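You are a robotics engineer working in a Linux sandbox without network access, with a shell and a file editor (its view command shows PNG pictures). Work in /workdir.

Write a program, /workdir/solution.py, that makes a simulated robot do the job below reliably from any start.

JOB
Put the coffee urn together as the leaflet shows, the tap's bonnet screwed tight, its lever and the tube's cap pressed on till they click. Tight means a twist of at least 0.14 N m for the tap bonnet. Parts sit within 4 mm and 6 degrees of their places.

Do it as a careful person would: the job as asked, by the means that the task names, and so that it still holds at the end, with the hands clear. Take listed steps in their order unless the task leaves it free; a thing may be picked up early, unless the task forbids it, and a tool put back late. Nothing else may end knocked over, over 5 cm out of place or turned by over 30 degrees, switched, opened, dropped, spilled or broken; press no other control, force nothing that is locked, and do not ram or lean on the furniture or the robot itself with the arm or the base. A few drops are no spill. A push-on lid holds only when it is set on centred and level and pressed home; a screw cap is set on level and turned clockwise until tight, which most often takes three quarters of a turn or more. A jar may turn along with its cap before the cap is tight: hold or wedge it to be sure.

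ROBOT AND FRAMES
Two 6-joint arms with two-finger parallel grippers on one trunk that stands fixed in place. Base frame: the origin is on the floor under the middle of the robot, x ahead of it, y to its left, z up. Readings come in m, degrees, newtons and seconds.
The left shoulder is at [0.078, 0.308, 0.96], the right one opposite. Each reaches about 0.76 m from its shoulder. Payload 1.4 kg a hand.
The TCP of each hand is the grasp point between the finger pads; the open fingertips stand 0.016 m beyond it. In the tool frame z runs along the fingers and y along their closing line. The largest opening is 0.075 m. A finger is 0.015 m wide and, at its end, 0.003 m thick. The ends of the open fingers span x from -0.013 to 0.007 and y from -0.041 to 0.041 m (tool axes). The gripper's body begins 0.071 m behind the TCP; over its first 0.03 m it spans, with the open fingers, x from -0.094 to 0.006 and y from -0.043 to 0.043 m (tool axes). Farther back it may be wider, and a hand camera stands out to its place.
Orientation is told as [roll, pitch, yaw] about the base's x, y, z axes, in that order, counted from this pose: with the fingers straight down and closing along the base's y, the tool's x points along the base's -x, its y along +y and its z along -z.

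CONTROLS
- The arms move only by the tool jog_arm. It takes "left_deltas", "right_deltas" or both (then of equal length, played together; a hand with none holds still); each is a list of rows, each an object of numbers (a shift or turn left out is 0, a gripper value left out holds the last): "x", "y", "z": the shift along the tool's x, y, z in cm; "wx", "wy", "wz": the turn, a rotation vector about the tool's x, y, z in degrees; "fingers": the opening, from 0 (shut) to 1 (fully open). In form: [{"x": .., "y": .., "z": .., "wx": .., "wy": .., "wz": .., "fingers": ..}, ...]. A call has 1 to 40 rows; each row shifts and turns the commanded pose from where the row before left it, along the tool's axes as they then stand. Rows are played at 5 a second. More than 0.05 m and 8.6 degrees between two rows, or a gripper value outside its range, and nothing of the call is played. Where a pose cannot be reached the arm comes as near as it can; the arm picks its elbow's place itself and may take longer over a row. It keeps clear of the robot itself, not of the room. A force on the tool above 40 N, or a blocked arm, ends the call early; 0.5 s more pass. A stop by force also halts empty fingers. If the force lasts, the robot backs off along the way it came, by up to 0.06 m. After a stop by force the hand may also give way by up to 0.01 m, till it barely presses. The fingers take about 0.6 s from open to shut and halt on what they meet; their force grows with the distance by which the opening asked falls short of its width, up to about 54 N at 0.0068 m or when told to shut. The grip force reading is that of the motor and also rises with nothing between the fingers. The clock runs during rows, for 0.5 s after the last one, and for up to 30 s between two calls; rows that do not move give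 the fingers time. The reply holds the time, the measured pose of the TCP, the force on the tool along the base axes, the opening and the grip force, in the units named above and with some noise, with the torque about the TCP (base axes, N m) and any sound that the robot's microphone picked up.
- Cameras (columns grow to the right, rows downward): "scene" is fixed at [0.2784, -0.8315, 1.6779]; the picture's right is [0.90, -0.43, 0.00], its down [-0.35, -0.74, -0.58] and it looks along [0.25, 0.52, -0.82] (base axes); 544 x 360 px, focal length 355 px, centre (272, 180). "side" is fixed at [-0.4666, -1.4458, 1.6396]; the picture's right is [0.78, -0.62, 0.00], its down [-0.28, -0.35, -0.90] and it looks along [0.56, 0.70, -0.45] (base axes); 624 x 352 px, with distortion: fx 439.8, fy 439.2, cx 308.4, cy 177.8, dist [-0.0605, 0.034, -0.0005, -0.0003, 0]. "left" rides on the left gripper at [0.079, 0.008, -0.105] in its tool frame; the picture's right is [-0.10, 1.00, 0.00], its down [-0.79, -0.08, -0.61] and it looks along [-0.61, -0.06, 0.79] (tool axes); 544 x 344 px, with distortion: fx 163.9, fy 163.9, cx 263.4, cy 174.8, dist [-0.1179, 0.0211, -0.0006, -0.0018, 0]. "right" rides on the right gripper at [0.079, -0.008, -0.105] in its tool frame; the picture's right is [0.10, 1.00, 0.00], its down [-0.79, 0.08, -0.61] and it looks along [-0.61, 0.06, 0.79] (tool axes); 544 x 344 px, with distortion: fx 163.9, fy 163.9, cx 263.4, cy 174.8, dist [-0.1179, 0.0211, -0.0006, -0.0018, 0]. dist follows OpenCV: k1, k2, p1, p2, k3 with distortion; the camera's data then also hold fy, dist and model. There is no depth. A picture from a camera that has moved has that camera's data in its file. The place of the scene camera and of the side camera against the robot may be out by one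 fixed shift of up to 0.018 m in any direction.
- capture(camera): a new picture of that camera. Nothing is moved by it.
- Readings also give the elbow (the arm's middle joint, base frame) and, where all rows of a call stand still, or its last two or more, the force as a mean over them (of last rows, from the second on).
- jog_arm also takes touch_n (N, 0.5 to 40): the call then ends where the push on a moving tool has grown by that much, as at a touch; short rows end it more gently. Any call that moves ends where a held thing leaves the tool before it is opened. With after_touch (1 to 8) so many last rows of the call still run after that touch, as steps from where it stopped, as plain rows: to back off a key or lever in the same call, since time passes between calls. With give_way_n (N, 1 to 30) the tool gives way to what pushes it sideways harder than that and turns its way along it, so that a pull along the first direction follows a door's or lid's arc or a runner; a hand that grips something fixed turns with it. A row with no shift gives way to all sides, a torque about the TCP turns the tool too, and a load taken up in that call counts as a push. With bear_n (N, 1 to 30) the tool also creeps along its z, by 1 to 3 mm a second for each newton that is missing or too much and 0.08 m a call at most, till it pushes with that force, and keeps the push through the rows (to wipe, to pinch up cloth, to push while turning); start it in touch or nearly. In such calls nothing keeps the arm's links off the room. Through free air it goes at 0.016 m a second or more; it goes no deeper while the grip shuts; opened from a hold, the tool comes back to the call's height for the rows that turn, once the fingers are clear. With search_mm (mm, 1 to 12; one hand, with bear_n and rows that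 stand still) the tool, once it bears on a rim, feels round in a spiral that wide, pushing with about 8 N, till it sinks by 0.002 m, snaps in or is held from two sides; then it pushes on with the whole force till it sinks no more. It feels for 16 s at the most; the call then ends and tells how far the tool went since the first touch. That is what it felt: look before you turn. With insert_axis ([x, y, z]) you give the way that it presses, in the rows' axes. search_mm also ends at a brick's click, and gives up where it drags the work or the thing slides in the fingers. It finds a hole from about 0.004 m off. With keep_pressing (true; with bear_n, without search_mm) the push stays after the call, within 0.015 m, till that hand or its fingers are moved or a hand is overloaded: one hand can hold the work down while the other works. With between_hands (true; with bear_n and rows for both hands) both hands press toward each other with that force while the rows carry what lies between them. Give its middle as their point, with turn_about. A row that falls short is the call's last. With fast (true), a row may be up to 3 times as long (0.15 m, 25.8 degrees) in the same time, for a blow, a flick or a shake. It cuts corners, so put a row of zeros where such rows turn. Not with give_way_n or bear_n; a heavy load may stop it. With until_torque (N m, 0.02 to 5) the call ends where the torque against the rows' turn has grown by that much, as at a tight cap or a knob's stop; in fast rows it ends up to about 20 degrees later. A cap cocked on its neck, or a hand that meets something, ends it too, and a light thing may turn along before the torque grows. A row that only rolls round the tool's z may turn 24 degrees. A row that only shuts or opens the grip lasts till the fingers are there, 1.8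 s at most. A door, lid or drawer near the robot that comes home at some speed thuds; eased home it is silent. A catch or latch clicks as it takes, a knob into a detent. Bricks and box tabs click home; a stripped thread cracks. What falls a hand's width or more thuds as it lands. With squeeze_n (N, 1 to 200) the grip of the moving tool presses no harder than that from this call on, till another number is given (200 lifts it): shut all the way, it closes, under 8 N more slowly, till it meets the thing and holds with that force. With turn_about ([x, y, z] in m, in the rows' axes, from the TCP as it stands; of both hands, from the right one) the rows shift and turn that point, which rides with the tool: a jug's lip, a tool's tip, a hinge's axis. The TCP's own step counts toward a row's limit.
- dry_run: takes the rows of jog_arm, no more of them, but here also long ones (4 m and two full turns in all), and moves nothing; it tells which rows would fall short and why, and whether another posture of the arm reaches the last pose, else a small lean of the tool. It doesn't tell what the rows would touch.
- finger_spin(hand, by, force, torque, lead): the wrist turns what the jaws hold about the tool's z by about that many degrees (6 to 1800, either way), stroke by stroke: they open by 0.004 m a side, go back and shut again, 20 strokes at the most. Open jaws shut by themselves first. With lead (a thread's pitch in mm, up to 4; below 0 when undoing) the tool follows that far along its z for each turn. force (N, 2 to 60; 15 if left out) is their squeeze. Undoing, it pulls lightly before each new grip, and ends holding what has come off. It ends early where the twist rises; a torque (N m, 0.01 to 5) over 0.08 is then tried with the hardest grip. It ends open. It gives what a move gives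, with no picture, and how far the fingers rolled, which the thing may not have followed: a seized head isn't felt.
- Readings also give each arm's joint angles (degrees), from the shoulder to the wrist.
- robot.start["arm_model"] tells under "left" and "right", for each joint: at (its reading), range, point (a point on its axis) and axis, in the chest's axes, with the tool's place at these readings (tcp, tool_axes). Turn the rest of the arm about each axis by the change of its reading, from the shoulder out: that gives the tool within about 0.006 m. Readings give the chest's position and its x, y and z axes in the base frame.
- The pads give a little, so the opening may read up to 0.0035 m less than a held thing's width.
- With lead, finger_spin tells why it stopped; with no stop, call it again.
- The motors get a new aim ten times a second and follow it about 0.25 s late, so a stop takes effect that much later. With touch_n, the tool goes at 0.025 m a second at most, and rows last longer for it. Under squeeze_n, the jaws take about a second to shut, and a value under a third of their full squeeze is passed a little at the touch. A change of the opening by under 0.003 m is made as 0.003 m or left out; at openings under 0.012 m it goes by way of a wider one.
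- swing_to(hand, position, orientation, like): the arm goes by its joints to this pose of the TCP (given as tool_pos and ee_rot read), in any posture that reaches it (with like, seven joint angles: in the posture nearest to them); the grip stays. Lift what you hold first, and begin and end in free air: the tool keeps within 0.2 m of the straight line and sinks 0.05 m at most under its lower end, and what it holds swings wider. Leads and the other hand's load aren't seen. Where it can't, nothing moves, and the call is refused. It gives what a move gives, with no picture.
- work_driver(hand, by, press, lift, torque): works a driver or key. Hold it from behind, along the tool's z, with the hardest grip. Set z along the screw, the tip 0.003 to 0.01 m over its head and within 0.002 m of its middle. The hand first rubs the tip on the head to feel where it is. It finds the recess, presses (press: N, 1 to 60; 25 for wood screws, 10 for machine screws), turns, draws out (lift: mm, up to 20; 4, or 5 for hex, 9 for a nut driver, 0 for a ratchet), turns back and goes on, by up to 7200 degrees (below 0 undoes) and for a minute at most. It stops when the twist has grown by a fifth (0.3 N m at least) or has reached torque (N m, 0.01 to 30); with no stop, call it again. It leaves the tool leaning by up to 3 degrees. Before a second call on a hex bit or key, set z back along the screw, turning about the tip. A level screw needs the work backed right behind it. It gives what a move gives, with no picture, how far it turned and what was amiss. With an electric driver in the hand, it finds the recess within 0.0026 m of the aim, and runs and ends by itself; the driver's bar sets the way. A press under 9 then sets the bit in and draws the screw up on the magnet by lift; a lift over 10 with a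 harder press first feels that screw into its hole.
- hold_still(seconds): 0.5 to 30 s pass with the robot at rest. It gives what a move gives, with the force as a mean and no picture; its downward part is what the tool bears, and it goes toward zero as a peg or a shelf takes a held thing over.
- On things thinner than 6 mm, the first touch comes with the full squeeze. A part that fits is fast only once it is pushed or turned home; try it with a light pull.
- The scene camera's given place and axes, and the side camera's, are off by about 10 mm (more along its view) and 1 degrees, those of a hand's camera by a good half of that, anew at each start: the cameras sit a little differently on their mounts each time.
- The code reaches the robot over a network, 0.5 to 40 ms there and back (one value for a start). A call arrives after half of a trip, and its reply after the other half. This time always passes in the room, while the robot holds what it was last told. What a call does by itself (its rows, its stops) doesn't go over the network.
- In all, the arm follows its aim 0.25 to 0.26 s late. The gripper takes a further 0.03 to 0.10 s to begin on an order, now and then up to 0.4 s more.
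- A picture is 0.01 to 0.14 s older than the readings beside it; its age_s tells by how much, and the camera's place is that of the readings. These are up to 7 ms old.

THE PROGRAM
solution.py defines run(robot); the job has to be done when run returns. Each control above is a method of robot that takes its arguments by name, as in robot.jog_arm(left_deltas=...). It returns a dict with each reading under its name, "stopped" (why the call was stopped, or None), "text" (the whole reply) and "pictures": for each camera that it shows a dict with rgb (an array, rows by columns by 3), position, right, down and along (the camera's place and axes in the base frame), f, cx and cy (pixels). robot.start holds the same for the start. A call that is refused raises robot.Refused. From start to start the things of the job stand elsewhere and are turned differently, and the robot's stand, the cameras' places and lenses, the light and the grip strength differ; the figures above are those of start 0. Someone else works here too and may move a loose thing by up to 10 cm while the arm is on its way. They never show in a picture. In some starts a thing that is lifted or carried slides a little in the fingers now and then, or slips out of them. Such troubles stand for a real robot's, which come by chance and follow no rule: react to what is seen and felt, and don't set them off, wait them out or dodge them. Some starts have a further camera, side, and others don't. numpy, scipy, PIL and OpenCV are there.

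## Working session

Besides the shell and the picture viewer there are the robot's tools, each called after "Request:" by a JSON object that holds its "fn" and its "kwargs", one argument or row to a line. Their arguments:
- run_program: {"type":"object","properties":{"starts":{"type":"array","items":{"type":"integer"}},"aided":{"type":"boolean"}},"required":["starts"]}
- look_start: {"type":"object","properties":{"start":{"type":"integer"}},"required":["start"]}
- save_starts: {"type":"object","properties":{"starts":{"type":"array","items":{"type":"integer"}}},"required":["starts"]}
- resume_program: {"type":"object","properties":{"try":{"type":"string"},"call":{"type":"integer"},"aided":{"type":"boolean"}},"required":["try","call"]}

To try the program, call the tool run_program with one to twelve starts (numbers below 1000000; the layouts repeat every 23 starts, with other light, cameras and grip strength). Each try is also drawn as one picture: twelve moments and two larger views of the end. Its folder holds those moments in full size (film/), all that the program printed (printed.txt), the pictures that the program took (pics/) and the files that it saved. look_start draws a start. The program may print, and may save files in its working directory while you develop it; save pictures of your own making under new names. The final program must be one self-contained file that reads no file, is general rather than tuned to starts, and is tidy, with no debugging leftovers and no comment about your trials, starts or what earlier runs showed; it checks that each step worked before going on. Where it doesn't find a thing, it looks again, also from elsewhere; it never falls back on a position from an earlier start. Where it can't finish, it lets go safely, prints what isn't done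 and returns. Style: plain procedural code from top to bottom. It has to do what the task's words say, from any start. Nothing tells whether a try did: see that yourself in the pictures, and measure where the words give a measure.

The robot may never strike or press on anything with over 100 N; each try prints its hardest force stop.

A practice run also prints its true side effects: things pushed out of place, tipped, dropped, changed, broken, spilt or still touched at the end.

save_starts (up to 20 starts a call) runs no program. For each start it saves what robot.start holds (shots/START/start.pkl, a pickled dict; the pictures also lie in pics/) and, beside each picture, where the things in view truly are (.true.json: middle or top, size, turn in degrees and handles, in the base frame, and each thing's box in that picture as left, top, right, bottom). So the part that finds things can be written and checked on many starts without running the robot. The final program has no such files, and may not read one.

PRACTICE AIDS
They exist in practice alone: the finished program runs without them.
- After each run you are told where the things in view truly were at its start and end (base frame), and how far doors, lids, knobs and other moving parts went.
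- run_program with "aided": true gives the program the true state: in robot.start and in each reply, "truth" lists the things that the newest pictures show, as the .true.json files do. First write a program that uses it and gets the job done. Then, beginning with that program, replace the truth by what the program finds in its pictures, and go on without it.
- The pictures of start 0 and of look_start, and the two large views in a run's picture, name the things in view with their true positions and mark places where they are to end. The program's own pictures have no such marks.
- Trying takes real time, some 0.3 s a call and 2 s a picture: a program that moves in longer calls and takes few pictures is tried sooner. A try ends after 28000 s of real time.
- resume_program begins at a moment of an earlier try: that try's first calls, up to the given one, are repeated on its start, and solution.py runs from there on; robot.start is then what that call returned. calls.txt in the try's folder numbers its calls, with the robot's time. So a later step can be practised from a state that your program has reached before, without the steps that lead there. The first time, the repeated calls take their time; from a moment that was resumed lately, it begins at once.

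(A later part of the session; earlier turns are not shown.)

```bash
cd /workdir && ls && wc -l src/*.py dev/*.py && cat src/a_geometry.py src/b_shapes.py
```

```text
dev
k0.py
pics
runs
shots
solution.py
src
start0
tab.py
   144 src/a_geometry.py
    55 src/b_shapes.py
   207 src/c_state.py
   250 src/d_vision.py
    78 src/d_vision2.py
   233 src/e_motion.py
   170 src/f_survey.py
   196 src/g_handle.py
   110 src/h_put.py
   116 src/i_urn.py
    58 src/j_main.py
    65 dev/ba.py
    25 dev/cam.py
    12 dev/dbg.py
    83 dev/dv.py
    43 dev/em.py
    14 dev/fing.py
    25 dev/intr.py
    68 dev/kin.py
    65 dev/ks.py
    27 dev/lay.py
     9 dev/lg.py
     3 dev/load.py
     2 dev/load0.py
    15 dev/mk_lay.py
    17 dev/mont.py
     4 dev/nomodel.py
     9 dev/plot.py
    46 dev/sba.py
    12 dev/sba2.py
    33 dev/shapes.py
    60 dev/shp.py
    42 dev/shp2.py
     9 dev/sv.py
    12 dev/t1.py
     6 dev/t2.py
    25 dev/t3.py
    11 dev/t4.py
     7 dev/t5.py
    13 dev/t6.py
    16 dev/t7.py
    10 dev/t8.py
    10 dev/t9.py
     8 dev/tl.py
   166 dev/tools.py
   114 dev/vis.py
    28 dev/zoom.py
  2731 total
"""Put the coffee urn together as the leaflet shows.

Poses are 4 x 4 matrices in the base frame (m), angles are in degrees, and the shapes of the things are given in mm.
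"""
import cv2
import numpy as np
from scipy.ndimage import maximum_filter
from scipy.spatial import ConvexHull
from scipy.spatial.transform import Rotation

TABLE = 0.74
SIDE = {"left": 1, "right": -1}
OTHER = {"left": "right", "right": "left"}
UP = np.array([0.0, 0.0, 1.0])
OPEN = 0.075
RANDOM = np.random.default_rng(1)


# ---------------------------------------------------------------- poses

def shift(x=0.0, y=0.0, z=0.0):
    x, y, z = np.broadcast_arrays(x, y, z)
    pose = np.tile(np.eye(4), x.shape + (1, 1))
    pose[..., 0, 3], pose[..., 1, 3], pose[..., 2, 3] = x, y, z
    return pose


def turn(axis, degrees):
    angle = np.radians(degrees)
    i, j = {"x": (1, 2), "y": (2, 0), "z": (0, 1)}[axis]
    pose = np.tile(np.eye(4), np.shape(angle) + (1, 1))
    pose[..., i, i] = pose[..., j, j] = np.cos(angle)
    pose[..., j, i], pose[..., i, j] = np.sin(angle), -np.sin(angle)
    return pose


def nudge(six):
    """The pose made of a shift (m) and a rotation vector (radians)."""
    pose = shift(six[..., 0], six[..., 1], six[..., 2])
    pose[..., :3, :3] = Rotation.from_rotvec(six[..., 3:]).as_matrix()
    return pose


def apart(a, b):
    """The shift and the rotation vector, in the axes of a, that lead from a to b."""
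    step = inverse(a) @ b
    return np.concatenate([step[..., :3, 3], Rotation.from_matrix(step[..., :3, :3]).as_rotvec()], -1)


def inverse(pose):
    back = np.tile(np.eye(4), pose.shape[:-2] + (1, 1))
    back[..., :3, :3] = np.swapaxes(pose[..., :3, :3], -1, -2)
    back[..., :3, 3:] = -back[..., :3, :3] @ pose[..., :3, 3:]
    return back


def carry(pose, points):
    return points @ np.swapaxes(pose[..., :3, :3], -1, -2) + pose[..., None, :3, 3]


def length(v):
    return np.linalg.norm(v, axis=-1)


def unit(v):
    return v / (length(v)[..., None] + 1e-12)


def bearing(v):
    return np.degrees(np.arctan2(v[..., 1], v[..., 0]))


def wrap(degrees):
    return (degrees + 180) % 360 - 180


def standing(x, y, yaw=0.0, z=TABLE):
    return shift(x, y, z) @ turn("z", yaw)


def pointing(heading, pitch=0.0, roll=0.0):
    """Tool axes: the camera looks toward the heading, and the fingers lean that way from straight down by the pitch."""
    return turn("z", heading) @ turn("y", 180 - np.asarray(pitch)) @ turn("z", roll)


# ---------------------------------------------------------------- arms

LOW = np.array([-148.0, -88.0, 22.0, -88.0, 2.0, -118.0])
HIGH = np.array([173.0, 118.0, 175.0, 88.0, 178.0, 118.0])
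STIFFNESS = np.array([400.0, 400.0, 400.0, 15.0, 15.0, 15.0])
UPPER_ARM, FOREARM, WRIST = 0.264, (0.245, 0.06), 0.074
WRIST_TO_TOOL = turn("y", 180) @ shift(0.044, 0, 0.1663)


def shoulder(hand):
    return np.array([0.06, 0.3 * SIDE[hand], 0.96])


def links(hand, q):
    """The poses of upper arm, forearm, wrist and tool for joint angles q (one set or many)."""
    s, q = SIDE[hand], np.moveaxis(np.asarray(q, float), -1, 0)
    upper = shift(*shoulder(hand)) @ turn("z", -s * q[0]) @ shift(0.02) @ turn("y", q[1])
    fore = upper @ shift(z=UPPER_ARM) @ turn("y", q[2] - 90)
    wrist = fore @ shift(FOREARM[0], 0, FOREARM[1]) @ turn("y", q[3] - 90) @ shift(z=-WRIST)
    return upper, fore, wrist, wrist @ turn("x", s * (q[4] - 90)) @ turn("z", s * q[5]) @ WRIST_TO_TOOL


def joints_for(hand, tool):
    """The joint angles at which the tool reads this pose (one or many); nan where it is too far."""
    s, flange = SIDE[hand], tool @ inverse(WRIST_TO_TOOL)
    centre = flange[..., :3, 3] - shoulder(hand)
    m = turn("z", -bearing(centre)) @ flange
    pitch = np.arctan2(m[..., 0, 2], m[..., 2, 2])
    out, up = length(centre[..., :2]) - 0.02 + WRIST * np.sin(pitch), centre[..., 2] + WRIST * np.cos(pitch)
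    fore = np.hypot(*FOREARM)
    cosine = (out ** 2 + up ** 2 - UPPER_ARM ** 2 - fore ** 2) / (2 * UPPER_ARM * fore)
    bend = np.arccos(np.where(np.abs(cosine) <= 1, cosine, np.nan))
    lift = np.arctan2(out, up) - np.arctan2(fore * np.sin(bend), UPPER_ARM + fore * np.cos(bend))
    elbow = bend + np.arctan2(FOREARM[1], FOREARM[0])
    return np.degrees(np.stack([-s * np.radians(bearing(centre)), lift, elbow, pitch + np.pi - lift - elbow,
                                np.pi / 2 - s * np.arcsin(np.clip(m[..., 1, 2], -1, 1)),
                                s * np.arctan2(m[..., 1, 0], m[..., 1, 1])], -1))


def slack(q):
    """Degrees left to the nearest joint limit."""
    return np.nan_to_num(np.minimum(q - LOW, HIGH - q).min(-1), nan=-99.0)


def hand_balls(width):
    """Balls (x, y, z, radius in the tool's axes) that make up the fingers, the gripper and the camera."""
    balls = [(79, 0, -108, 25), (45, 0, -124, 11), (20, 0, -124, 11), (-44, 0, -118, 32), (-44, 0, -148, 32)]
    balls += [(x, y, -84, 17) for x in (-78, -55, -32, -10) for y in (-28, 0, 28)] + [(-4, y, -68, 10) for y in (-36, -18, 0, 18, 36)]
    for z in (14.5, 8, 1, -7, -17, -29, -42, -55):
        half = 1.5 + 0.15 * (14.5 - z)
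        back, front = np.interp(z, [-60, -4, 16], [-65, -13, -5]), np.interp(z, [-4, 16], [7, 4])
        balls += [(x, s * (500 * width + half), z, half) for x in np.linspace(back + half, front - half, 3) for s in (-1, 1)]
    return np.array(balls) / 1000


ARM_BALLS = [np.array(b) / 1000 for b in (
    [(0, 0, z, 48) for z in (0, 66, 132, 198, 264)],
    [(x, 0, 60, 40) for x in (45, 95, 145, 195, 245)],
    [(0, 0, 0, 36), (30, 0, 0, 36), (62, 0, 0, 35), (45, 0, 45, 35)])]


# ---------------------------------------------------------------- the things

# How the inside of an edge looks against its outside: weights on the step in red, green and blue going outward.
DARK, PALE, GREY, RED, BLUE, ANY = range(6)
CUES = np.array([[1 / 3, 1 / 3, 1 / 3], [-0.7, 0, 0], [-0.8, 1.3, -0.5], [-0.8, 0.8, 0], [0, 1.5, -1.5], [0, 0, 0]], np.float32)


def tube(radius, z0, z1, bore=0.0, at=np.eye(4), **edges):
    """A round solid. Its edges that show: sides, top and bottom (against the background), lip (all the top), collar, hole, bead (a rolled rim)."""
    return dict(at=at @ shift(z=(z0 + z1) / 2000), size=np.array([radius, radius, (z1 - z0) / 2, radius, bore or -999]) / 1000, edges=edges)


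def block(half_x, half_y, z0, z1, at=np.eye(4), **edges):
    """A square solid. Its edges that show: sides and top (against the background), lip (all the top)."""
    return dict(at=at @ shift(z=(z0 + z1) / 2000), size=np.array([half_x, half_y, (z1 - z0) / 2, 9999, -999]) / 1000, edges=edges)


def all_round(cue):
    return dict(sides=cue, top=cue, bottom=cue)


URN, BOARD, PLUNGER, SPRING, BONNET, LEVER = "coffee urn", "tap parts board", "tap plunger", "tap spring", "tap bonnet", "tap lever"
GLASS, CAP, STEM, BASKET, SPREADER, LID = "sight tube", "tube cap", "pump stem", "coffee basket", "spreader plate", "urn lid"
LEAFLET = "leaflet"
TAP, GAUGE = shift(0.165), shift(0.0705, 0.1)
ALONG_X, ALONG_Y = turn("y", 90), turn("x", -90)
URN_BODY = [tube(91.8, 257.5, 260.3, 86, bead=ANY), tube(88, 54, 257.5, 86), tube(93.2, 0, 54, sides=DARK, bottom=DARK, collar=DARK)]
SHAPES = {
    URN: URN_BODY + [tube(15, 73, 114.6, 11, at=TAP, sides=DARK, top=DARK), tube(6.6, 47.1, 66, at=TAP, sides=DARK, bottom=DARK),
                     tube(11, 66, 76, at=TAP), tube(8, 86, 152, at=shift(z=0.085) @ ALONG_X),
                     tube(11.7, 221, 246, 7, at=GAUGE), tube(11.7, 70, 97, 7, at=GAUGE)]
    + [block(12, 4, z, z + 9, at=turn("z", bearing(GAUGE[:2, 3])) @ shift(0.099)) for z in (76, 226)]
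    + [tube(6.1, -25, 25, at=shift(0, s * 0.122, 0.2158) @ ALONG_X, sides=DARK) for s in (-1, 1)]
    + [tube(6.1, -14, 14, at=shift(x, s * 0.103, 0.2158) @ ALONG_Y, sides=DARK) for s in (-1, 1) for x in (-0.031, 0.031)],
    BOARD: [block(110, 25, 0, 22.2, lip=PALE)],
    PLUNGER: [tube(10, 5, 18.7, sides=RED, top=RED), tube(8, 0, 5, bottom=RED), tube(4.6, 18.7, 53.5, sides=ANY, top=ANY)],
    SPRING: [tube(7.8, 0, 16, 5.5, **all_round(DARK))],
    LEVER: [tube(9.7, 0, 15.4, sides=RED, bottom=RED), block(4.3, 7.9, 15.4, 28, sides=RED), block(4.3, 9.1, 28, 40, sides=RED),
            block(4.3, 10.4, 40, 52, sides=RED, top=RED)],
    GLASS: [tube(6, 0, 175, sides=BLUE, top=BLUE)],
    BONNET: [tube(20.9, 0, 17.8, **all_round(DARK))],
    CAP: [tube(14.6, 0, 24, **all_round(DARK))],
    STEM: [tube(27.4, 0, 10.2, lip=PALE), tube(4.9, 10.2, 190, sides=ANY, top=ANY), tube(13, 110, 112.6, lip=ANY)],
    BASKET: [tube(70.6, 60, 62.7, 66, lip=GREY), tube(69.3, 2, 60, 66), tube(66, 0, 3), tube(9, 3, 70.5, 5.2, hole=DARK)],
    SPREADER: [tube(71.6, 0, 3.8, lip=PALE), tube(15.2, 3.8, 16, 9.2, hole=DARK)],
    LID: [tube(94.3, 0, 11.6, lip=GREY), tube(60, 11.6, 20), tube(30, 20, 25), tube(9, 25, 33.4), tube(16.9, 33.4, 48, **all_round(DARK))],
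    LEAFLET: [block(210, 149, -3, 0, at=shift(z=0.002) @ turn("x", 62) @ shift(0, 0.149), lip=PALE), block(210, 25, 0, 250, at=shift(0, 0.17))],
}
UP_CLOSE = {BASKET: [tube(70.3, 59.8, 62.3, 67.1, lip=ANY, hole=DARK), tube(9, 3, 70.4, 4.7, hole=DARK)],
            LID: [tube(94.4, 0, 12, lip=ANY), tube(17, 33.5, 47.5, **all_round(DARK))]}
IN_HAND = {**UP_CLOSE, BASKET: [tube(69.6, 1.7, 60, sides=ANY, bottom=ANY)]}
ON_BOARD = {PLUNGER: shift(-0.085, 0, 0.022), SPRING: shift(-0.03, 0, 0.022), LEVER: standing(0.028, 0, 90, 0.022), GLASS: shift(0.085, 0, 0.004)}
SURROUNDINGS = [block(3000, 3000, -500, 0, at=shift(z=TABLE)), block(170, 400, -500, 0, at=shift(0, 0, 0.91))]
```

```bash
cd /workdir && cat src/c_state.py src/d_vision.py
```

```text
# ---------------------------------------------------------------- what the program knows
#
# One Kalman filter holds the poses of the things together with the errors of the arms and the cameras. Every
# picture corrects both, so the arms grow more exact as they work.

NOW = {}      # the robot, its newest readings and joint angles, the filter's covariance
POSE = {}     # name -> pose in the axes of what carries it
ON = {}       # name -> the thing or hand that carries it; None for the room
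BENT = {}     # "<hand> joints", "<hand> sag" -> six joint errors in degrees
HELD = {}     # hand -> thing
SLOTS = list(SHAPES) + ["scene camera", "side camera"] + [f"{hand} {part}" for hand in SIDE for part in ("base", "joints", "sag", "drift", "camera")]
SLOT = {name: slice(6 * k, 6 * k + 6) for k, name in enumerate(SLOTS)}


class Trouble(Exception):
    """A step did not work."""


class Missing(Trouble):
    """The thing named is not where it was thought to be."""


def doubt(across, up, tilt, spin):
    """The covariance of a pose from its standard deviations in mm and degrees."""
    return np.diag(np.r_[np.array([across, across, up]) / 1000, np.radians([tilt, tilt, spin])] ** 2)


DRIFT = doubt(0.8, 0.8, 0.15, 0.15)


def set_doubt(name, covariance):
    NOW["doubt"][SLOT[name], :] = NOW["doubt"][:, SLOT[name]] = 0
    NOW["doubt"][SLOT[name], SLOT[name]] = covariance


def add_doubt(name, covariance):
    NOW["doubt"][SLOT[name], SLOT[name]] += covariance


def believe(name, pose, covariance, on=None):
    POSE[name], ON[name] = pose, on
    set_doubt(name, covariance)


def doubt_the_robot():
    """Forget how well the arms and cameras are known."""
    for hand in SIDE:
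        set_doubt(f"{hand} base", doubt(7, 4, 0.8, 0.3))
        set_doubt(f"{hand} joints", np.diag(np.square([0.7, 0.8, 0.8, 2.5, 2.5, 3.5])))
        set_doubt(f"{hand} sag", np.eye(6) * 0.5 ** 2)
        set_doubt(f"{hand} drift", DRIFT)
        set_doubt(f"{hand} camera", doubt(4, 5, 0.6, 0.6))


def call(control, **arguments):
    reply = getattr(NOW["robot"], control)(**arguments)
    if "left_tool_pos" in reply:
        take_readings(reply)
    NOW["clicks"] += any(line.startswith("heard") and ("snap" in line or "click" in line) for line in reply["text"].splitlines())
    return reply


def take_readings(reply):
    NOW["reading"] = reply
    for hand in SIDE:
        q = joints_for(hand, read_tool(hand))
        set_angles(hand, q if q[2] > 30 else np.delete(reading(hand, "joint angles"), 2))


def set_angles(hand, q):
    """The arm stands at q now. What was learnt of its local error fades with the way it has come."""
    keep, slot = np.exp(-length(q - NOW.get(hand, q)) / 40), SLOT[f"{hand} drift"]
    POSE[f"{hand} drift"] = nudge(keep * apart(np.eye(4), POSE[f"{hand} drift"]))
    NOW["doubt"][slot, :] *= keep
    NOW["doubt"][:, slot] *= keep
    add_doubt(f"{hand} drift", (1 - keep ** 2) * DRIFT)
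    NOW[hand] = q


def reading(hand, name):
    return np.array(NOW["reading"][f"{hand}_{name}"], float)


def read_tool(hand):
    roll, pitch, yaw = reading(hand, "ee_rot")
    return shift(*reading(hand, "tool_pos")) @ turn("z", yaw) @ turn("y", pitch) @ turn("x", roll) @ turn("y", 180)


def angles(hand):
    return NOW[hand]


def opening(hand):
    return float(reading(hand, "gripper_width"))


def levers(q):
    """How the six sag figures bend the six joints at angles q."""
    a = np.radians(q)
    upper, fore, wrist = np.sin(a[..., 1]), np.sin(a[..., 1] + a[..., 2]), np.sin(a[..., 1] + a[..., 2] + a[..., 3])
    matrix = np.zeros(a.shape + (6,))
    for k, (joint, lever) in enumerate([(1, upper), (1, fore), (2, fore), (2, wrist), (3, wrist), (4, np.cos(a[..., 4]))]):
        matrix[..., joint, k] = lever
    return matrix


def true_tool(hand, q):
    """Where the tool truly is when the joints read q."""
    bent = q + BENT[f"{hand} joints"] + levers(q) @ BENT[f"{hand} sag"]
    return POSE[f"{hand} base"] @ shift(*-shoulder(hand)) @ links(hand, bent)[3] @ POSE[f"{hand} drift"]


def tool_pose(hand):
    return true_tool(hand, angles(hand))


def aim(hand, tool):
    """The joint readings at which the tool truly has this pose (one or many); nan where it is too far."""
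    q = joints_for(hand, shift(*shoulder(hand)) @ inverse(POSE[f"{hand} base"]) @ tool @ inverse(POSE[f"{hand} drift"])) - BENT[f"{hand} joints"]
    return q - levers(q) @ BENT[f"{hand} sag"]


def as_read(hand, tool):
    """The pose to command so that the tool truly gets this one."""
    q = aim(hand, tool)
    return links(hand, q)[3] if np.isfinite(q).all() else tool @ inverse(tool_pose(hand)) @ read_tool(hand)


def pose_of(name):
    if name is None:
        return np.eye(4)
    return tool_pose(name) if name in SIDE else pose_of(ON[name]) @ POSE[name]


def adjoint(pose):
    matrix = np.kron(np.eye(2), pose[:3, :3])
    matrix[:3, 3:] = np.cross(pose[:3, 3], pose[:3, :3].T).T
    return matrix


def influence(name):
    """How the errors in the filter move this thing, camera or tool, in its own axes."""
    matrix = np.zeros((6, 6 * len(SLOTS)))
    if name in SIDE:
        q, tool = angles(name), tool_pose(name)
        by_joint = apart(tool, true_tool(name, q + 0.01 * np.eye(6))).T / 0.01
        matrix[:, SLOT[f"{name} base"]] = adjoint(inverse(tool) @ POSE[f"{name} base"])
        matrix[:, SLOT[f"{name} joints"]], matrix[:, SLOT[f"{name} sag"]] = by_joint, by_joint @ levers(q)
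        matrix[:, SLOT[f"{name} drift"]] = np.eye(6)
    elif name is not None:
        matrix = adjoint(inverse(POSE[name])) @ influence(ON[name])
        matrix[:, SLOT[name]] += np.eye(6)
    return matrix


def relative(origin, name):
    """The pose of one against the other, and how the errors in the filter move it."""
    pose = inverse(pose_of(origin)) @ pose_of(name)
    return pose, influence(name) - adjoint(inverse(pose)) @ influence(origin)


def hand_over(name, carrier):
    """From now on the thing moves with this hand or thing."""
    change = np.eye(6 * len(SLOTS))
    POSE[name], change[SLOT[name]] = relative(carrier, name)
    ON[name], NOW["doubt"] = carrier, change @ NOW["doubt"] @ change.T


def correct(origin, name, measured, weight, ahead=0.0):
    """Take in a measurement of one against the other, given as a pose and a small step ahead of it.
    The weight is the inverse of its covariance and may be singular."""
    done = np.zeros(6 * len(SLOTS))
    for _ in range(3):
        pose, matrix = relative(origin, name)
        gain = NOW["doubt"] @ matrix.T @ np.linalg.solve(weight @ matrix @ NOW["doubt"] @ matrix.T + np.eye(6), weight)
        step = gain @ (matrix @ done - apart(measured, pose) + ahead) - done
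        done += step
        for key in POSE:
            POSE[key] = POSE[key] @ nudge(step[SLOT[key]])
        for key in BENT:
            BENT[key] = BENT[key] + step[SLOT[key]]
    NOW["doubt"] -= gain @ matrix @ NOW["doubt"]
    NOW["doubt"] = (NOW["doubt"] + NOW["doubt"].T) / 2


def camera_place(picture):
    pose = shift(*picture["position"])
    pose[:3, :3] = Rotation.from_matrix(np.c_[picture["right"], picture["down"], picture["along"]]).as_matrix()
    return pose


def begin(robot):
    for store in (NOW, POSE, ON, BENT, HELD):
        store.clear()
    NOW.update(robot=robot, clicks=0, doubt=np.zeros((6 * len(SLOTS),) * 2))
    for hand in SIDE:
        POSE[f"{hand} base"], POSE[f"{hand} drift"] = shift(*shoulder(hand)), np.eye(4)
        BENT[f"{hand} joints"], BENT[f"{hand} sag"] = np.zeros(6), np.zeros(6)
    take_readings(robot.start)
    for camera, picture in robot.start["pictures"].items():
        if camera in SIDE:
            POSE[f"{camera} camera"], ON[f"{camera} camera"] = inverse(read_tool(camera)) @ camera_place(picture), camera
        elif f"{camera} camera" in SLOT:
            believe(f"{camera} camera", camera_place(picture), doubt(13, 18, 1, 1))
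    doubt_the_robot()


# ---------------------------------------------------------------- edges in pictures

def project(picture, points):
    """Pixels of points given in the camera's axes; far outside the picture for what it cannot see."""
    depth = np.maximum(points[..., 2], 1e-3)
    x, y = points[..., 0] / depth, points[..., 1] / depth
    k1, k2, p1, p2, k3 = map(float, picture.get("dist", np.zeros(5)))
    r = np.minimum(x * x + y * y, 9)
    scale = 1 + r * (k1 + r * (k2 + r * k3))
    u = (x * scale + 2 * p1 * x * y + p2 * (r + 2 * x * x)) * picture["f"] + (picture["cx"] - 0.5)
    v = (y * scale + 2 * p2 * x * y + p1 * (r + 2 * y * y)) * picture.get("fy", picture["f"]) + (picture["cy"] - 0.5)
    return np.clip(np.stack([u, v], -1), -9000, 9000)


def colours(image, pixels):
    flat = pixels.reshape(-1, 2).astype(np.float32)
    grid = np.resize(flat, (len(flat) // 1000 + 1, min(len(flat), 1000) or 1, 2))
    values = cv2.remap(image, grid, None, cv2.INTER_LINEAR)
    return values.reshape((-1,) + image.shape[2:])[:len(flat)].reshape(pixels.shape[:-1] + image.shape[2:])


def edge_samples(solids, spacing):
    """Points on the edges of solids. Each has a place, a direction and the normals of the two faces that meet there.
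    A point on a round side has the axis as its place, and a radius: it goes round with the eye."""
    rows, (ex, ey, ez) = [], np.eye(3)

    def add(solid, cue, place, along, first, second, outward, rule, radius=0.0):
        place = np.atleast_2d(place)
        vectors = [np.broadcast_to(v, place.shape) @ solid["at"][:3, :3].T for v in (along, first, second, outward)]
        rows.append([carry(solid["at"], place)] + vectors + [np.full(len(place), v) for v in (cue, rule, radius)])

    def spread(half):
        count = int(np.clip(2 * half / spacing, 2, 40))
        return ((np.arange(count) + 0.5) / count * 2 - 1)[:, None] * half

    def ring(r):
        around = np.linspace(0, 2 * np.pi, int(np.clip(2 * np.pi * r / spacing, 10, 90)), endpoint=False)[:, None]
        return np.cos(around) * ex + np.sin(around) * ey

    for solid in solids:
        hx, hy, hz, radius, bore = solid["size"]
        for kind, cue in solid["edges"].items():
            rule, end = {"lip": "always", "hole": "always", "collar": "facing"}.get(kind, "contour"), -ez if kind == "bottom" else ez
            if radius < 1 and kind == "sides":
                for side in (-1, 1):
                    add(solid, cue, spread(hz) * ez, ez, ex, ex, 0 * ez, "always", side * radius)
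            elif radius < 1 and kind == "bead":
                for side in (-1, 1):
                    add(solid, cue, (radius - hz) * ring(radius), np.cross(ez, ring(radius)), ex, ex, 0 * ez, "always", side * hz)
            elif radius < 1 and kind == "band":
                for side in (-1, 1):
                    out = ring(2 * radius)
                    add(solid, cue, radius * out + side * hz * ez, np.cross(ez, out), out, out, side * ez, "facing")
            elif radius < 1:
                r = bore if kind == "hole" else radius
                out = ring(r)
                add(solid, cue, r * out + hz * end, np.cross(ez, out), out, end, {"always": out, "facing": ez}.get(rule, out + end), rule)
            else:
                for out, along, a, b in ((ex, ey, hx, hy), (ey, -ex, hy, hx), (-ex, -ey, hx, hy), (-ey, ex, hy, hx)):
                    if kind == "sides":
                        add(solid, cue, a * out + b * along + spread(hz) * ez, ez, out, along, out + along, rule)
                    else:
                        add(solid, cue, a * out + spread(b) * along + hz * end, along, out, end, out + end * (rule == "contour"), rule)
    return dict(zip(("place", "along", "first", "second", "outward", "cue", "rule", "radius"), map(np.concatenate, zip(*rows))))


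def finger_edges(width):
    """The inner and outer edges of the fingertips and their ends, in the tool's axes."""
    lines = [((-6, 0, 10), (-34, 0, -29), (-1, -1, 0), 12), ((5, 4, 13), (6, 7.9, -10), (1, 1, 0), 10), ((4.8, 0.8, 16), (4.8, 2.2, 16), (0, 0, 1), 3)]
    rows = []
    for a, b, outward, count in lines:
        for side in (-1, 1):
            place = (np.linspace(a, b, count) + [0, 500 * width, 0]) * [1, side, 1] / 1000
            along, out = np.tile(unit(place[-1] - place[0]), (count, 1)), np.tile(np.multiply(outward, [1.0, side, 1]), (count, 1))
            rows.append([place, along, out, out, out] + [np.full(count, v) for v in (DARK, "always", 0.0)])
    return dict(zip(("place", "along", "first", "second", "outward", "cue", "rule", "radius"), map(np.concatenate, zip(*rows))))


def outline(samples, poses):
    """The edge points of a thing at these poses in the camera's axes: their places in the thing's axes, the outward
    direction square to the edge and the line of sight, and whether the edge shows."""
    sight = inverse(poses)[..., None, :3, 3].astype(np.float32) - samples["place"].astype(np.float32)
    along, radius = samples["along"].astype(np.float32), samples["radius"][:, None].astype(np.float32)
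    toward = sight - (sight * along).sum(-1, keepdims=True) * along
    cosine = np.minimum(np.abs(radius) / (length(toward)[..., None] + 1e-9), 1)
    toward = unit(toward)
    square = np.cross(along, toward)
    out = cosine * toward + np.sign(radius) * np.sqrt(1 - cosine ** 2) * square
    first, second = (sight * samples["first"]).sum(-1) > 0, (sight * samples["second"]).sum(-1) > 0
    shows = np.where(samples["rule"] == "contour", first != second, (samples["rule"] == "always") | first)
    outward = square * np.sign((square * (out + samples["outward"].astype(np.float32))).sum(-1, keepdims=True))
    return samples["place"].astype(np.float32) + np.abs(radius) * out, outward, shows


def contrast(step, level, cue):
    """How well a step in colour across an edge agrees with the cue."""
    return np.where(cue == ANY, length(step) / 2.5, (step * CUES[cue]).sum(-1)) / (level + 30)


def edge_scores(picture, samples, poses, reach):
    """For each pose and edge point, -0.5 to 1 for how well an edge within reach (pixels) agrees; whether it is in the
    clear part of the picture; and whether it faces the camera."""
    places, outward, faces = outline(samples, poses)
    poses = poses.astype(np.float32)
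    points = carry(poses, places)
    across = outward @ np.swapaxes(poses[..., :3, :3], -1, -2) * (length(points)[..., None] * np.float32(reach / picture["f"]))
    pixels = project(picture, points - across), project(picture, points + across)
    inner, outer = (colours(picture["soft" if np.mean(reach) > 2 else "fine"], p) for p in pixels)
    shows = faces & (colours(picture["clear"], pixels[0]) > 250) & (colours(picture["clear"], pixels[1]) > 250)
    return np.clip(contrast(outer - inner, (inner + outer).mean(-1) / 2, samples["cue"]) / 0.22, -0.5, 1), shows, faces


def hidden(solids, eye, points):
    """Which points lie behind one of the solids, seen from the eye."""
    back, size = solids
    start = carry(back, eye[None])
    way = carry(back, points) - start
    way = np.where(np.abs(way) < 1e-9, 1e-9, way)
    a, b = (-size[:, None, :3] - start) / way, (size[:, None, :3] - start) / way
    near, far = np.maximum(np.minimum(a, b).max(-1), 0), np.minimum(np.maximum(a, b).min(-1), 1 - 0.003 / length(way))
    square, middle = (way[..., :2] ** 2).sum(-1), -(way[..., :2] * start[..., :2]).sum(-1)
    middle /= square
    miss = (start[..., :2] ** 2).sum(-1) - square * middle ** 2
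    outer, inner = (np.sqrt(np.maximum(np.maximum(size[:, k, None], 0) ** 2 - miss, 0) / square) for k in (3, 4))
    near, far = np.maximum(near, middle - outer), np.minimum(far, middle + outer)
    return ((near < far) & ((near < middle - inner) | (far > middle + inner))).any(0)


def unhidden(picture, name, samples, pose):
    """Which edge points no thing or arm hides, for a pose of the thing in the camera's axes."""
    if name in SIDE:
        return np.ones(len(samples["cue"]), bool)
    places, outward, _ = outline(samples, pose)
    points, camera = carry(pose, places + 0.0005 * outward), pose_of(picture["camera"])
    others = {other: pose_of(other) for other in SHAPES if other in POSE and other != name}
    arms = [solid for hand in SIDE if ON[picture["camera"]] != hand for solid in arm_solids(hand, angles(hand))]
    return ~hidden(solids_of({**others, name: camera @ pose}, arms), camera[:3, 3], carry(camera, points))


def blank(picture, clear, corners, grow):
    """Blank out what lies between these points, given in the camera's axes."""
    points = np.concatenate([np.linspace(a, corners, 4).reshape(-1, 3) for a in corners[::len(corners) // 12 + 1]] + [corners])
    points = points[points[:, 2] > 0.3 * length(points)]
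    if len(points):
        hull = cv2.convexHull(np.round(project(picture, points)).astype(np.int32))
        cv2.fillConvexPoly(clear, hull, 0)
        cv2.polylines(clear, [hull], True, 0, 2 * grow)


def mask_the_hand(picture):
    """Blank out the picture's border and the camera's own gripper."""
    picture["clear"] = np.pad(np.full(np.subtract(picture["rgb"].shape[:2], 6), 255, np.uint8), 3)
    if ON[picture["camera"]] in SIDE:
        finger = np.array([(5, 0, 16), (-4, 0, 16), (5, 3, 16), (6, 16, -32), (6, 24, -50), (6, 24, -76), (-62, 0, -58), (6, 0, -70)])
        finger = finger + [0, 500 * picture["width"], 0]
        body = [(x, y, z) for x in (-94, 6) for y in (-46, 46) for z in (-60, -105)] + [(-15, y, -135) for y in (-30, 30)]
        for corners in (finger, finger * [1, -1, 1], np.array(body)):
            blank(picture, picture["clear"], carry(inverse(POSE[picture["camera"]]), corners / 1000), 2)


def prepare(camera, picture):
    """A picture, with all that is needed to read it now or later."""
    image = picture["rgb"].astype(np.float32)
    picture = dict(picture, camera=f"{camera} camera", angles={hand: angles(hand) for hand in SIDE}, width=opening(camera) if camera in SIDE else 0,
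                   fine=cv2.GaussianBlur(image, (0, 0), 0.6), soft=cv2.GaussianBlur(image, (0, 0), 1.4))
    mask_the_hand(picture)
    return picture


def photograph(camera):
    return prepare(camera, call("capture", camera=camera)["pictures"][camera])


def motion_in_picture(picture, pose, places):
    """The pixels of points on a thing, and how they move with small shifts and turns of the thing."""
    pixels = project(picture, carry(pose @ nudge(np.r_[np.zeros((1, 6)), 1e-5 * np.eye(6)]), places.astype(float)))
    return pixels[0], np.moveaxis(pixels[1:] - pixels[0], 0, -1) / 1e-5


def nearest_edges(picture, pixels, normals, cue, reach):
    """How far along each normal the edge lies (pixels), and its strength."""
    steps = np.arange(-reach - 1.5, reach + 1.6, 0.5)
    line = pixels[:, None] + steps[:, None] * normals[:, None]
    profile = sum(colours(picture["fine"], line + k * normals[:, None, ::-1] * [-1, 1]) for k in (-0.8, 0, 0.8)) / 3
    strength = contrast(profile[:, 2:] - profile[:, :-2], profile.mean((1, 2))[:, None], cue[:, None])
    peak = (strength[:, 1:-1] >= strength[:, 2:]) & (strength[:, 1:-1] > strength[:, :-2])
    merit = peak * np.clip(strength[:, 1:-1], 0, 0.25) ** 0.7 * np.exp(-0.5 * (steps[2:-2] / (0.8 * reach)) ** 2)
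    best = merit.argmax(1)
    before, at, after = (strength[np.arange(len(best)), best + k] for k in range(3))
    found = merit.max(1) > 0
    return found * (steps[2:-2][best] + 0.25 * (before - after) / np.minimum(before - 2 * at + after, -1e-9)), found * at


def fit(picture, name, expected, covariance, solids=None):
    """Fit the edges of a thing (or of a hand's fingers) to a picture, near its expected pose in the camera's axes.
    Gives the measured pose, its weight, the share of the edge points that agree and their number; None if too little shows."""
    if name in SIDE:
        samples = finger_edges(picture["width"])
        picture = dict(picture, clear=np.full_like(picture["clear"], 255))
    else:
        solids = solids or SHAPES[name]
        gap = min(length(carry(expected, np.array([s["at"][:3, 3] for s in solids]))))
        samples = edge_samples(solids, 2.5 * max(gap, 0.1) / picture["f"])
    prior = np.linalg.inv(covariance + doubt(0.01, 0.01, 0.001, 0.001))

    def showing(pose):
        keep = edge_scores(picture, samples, pose, 1)[1]
        keep = keep & unhidden(picture, name, samples, pose) if keep.any() else keep
        return {key: value[keep] for key, value in samples.items()}

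    best, cloud, part = np.zeros(6), covariance, showing(expected)
    for round_ in range(6):
        if len(part["cue"]) < 8:
            return None
        motion = motion_in_picture(picture, expected @ nudge(best), outline(part, expected)[0])[1]
        spread = np.sqrt(np.einsum("nij,jk,nik->n", motion, cloud, motion).mean())
        if spread < 1.0:
            break
        few = {key: value[::len(value) // 70 + 1] for key, value in part.items()}
        guesses = np.r_[[best], RANDOM.multivariate_normal(best, cloud * 1.5, int(np.clip(200 * spread, 300, 2500)), check_valid="ignore")]
        scores, shows, _ = edge_scores(picture, few, expected @ nudge(guesses), np.clip(spread / 2.5, 1.3, 4))
        order = np.argsort(-(scores * shows).mean(1) + 0.006 * np.einsum("ki,ij,kj->k", guesses, prior, guesses))
        elite = guesses[order[:15]]
        best, cloud = elite[0], 0.35 * (elite - elite[0]).T @ (elite - elite[0]) / 15 + 0.06 * cloud
        part = showing(expected @ nudge(best)) if round_ < 2 else part

    for reach in (3.5, 2.5, 2):
        pose = expected @ nudge(best)
        part = showing(pose)
        if len(part["cue"]) < 8:
            return None
        places, outward, _ = outline(part, pose)
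        pixels, motion = motion_in_picture(picture, pose, places)
        normals = unit(np.einsum("nij,nj->ni", motion[..., :3], part["along"]))[:, ::-1] * [-1, 1]
        normals *= np.sign(np.einsum("ni,nij,nj->n", normals, motion[..., :3], outward))[:, None]
        offset, strength = nearest_edges(picture, pixels, normals, part["cue"], reach)
        # The seventh unknown lets all edges lie a little too far out or in, as blur makes them.
        slope = np.c_[np.einsum("ni,nij->nj", normals, motion), np.ones(len(offset))]
        step, pull = np.zeros(7), np.diag([0.0] * 6 + [1 / 0.35 ** 2])
        for _ in range(4):
            weights = np.clip((strength - 0.025) / 0.08, 0, 1) / (1 + ((offset - slope @ step) / (reach / 3)) ** 2) / (0.25 + len(offset) / 100)
            normal = (slope.T * weights) @ slope + pull
            step = np.linalg.solve(normal + np.pad(prior, (0, 1)), (slope.T * weights) @ offset - np.r_[prior @ best, 0])
        best = apart(expected, pose @ nudge(step[:6]))
    weight = normal[:6, :6] - np.outer(normal[6, :6], normal[6, :6]) / normal[6, 6]
    loose = np.linalg.solve(normal + np.pad(prior, (0, 1)) * 1e-3, (slope.T * weights) @ (offset - slope @ step))
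    agree = (np.abs(offset - slope @ step) < 1.0) & (strength > 0.035)
    return dict(pose=expected @ nudge(best), ahead=loose[:6], weight=weight, share=agree.mean(), count=len(agree), surprise=best @ prior @ best)
```

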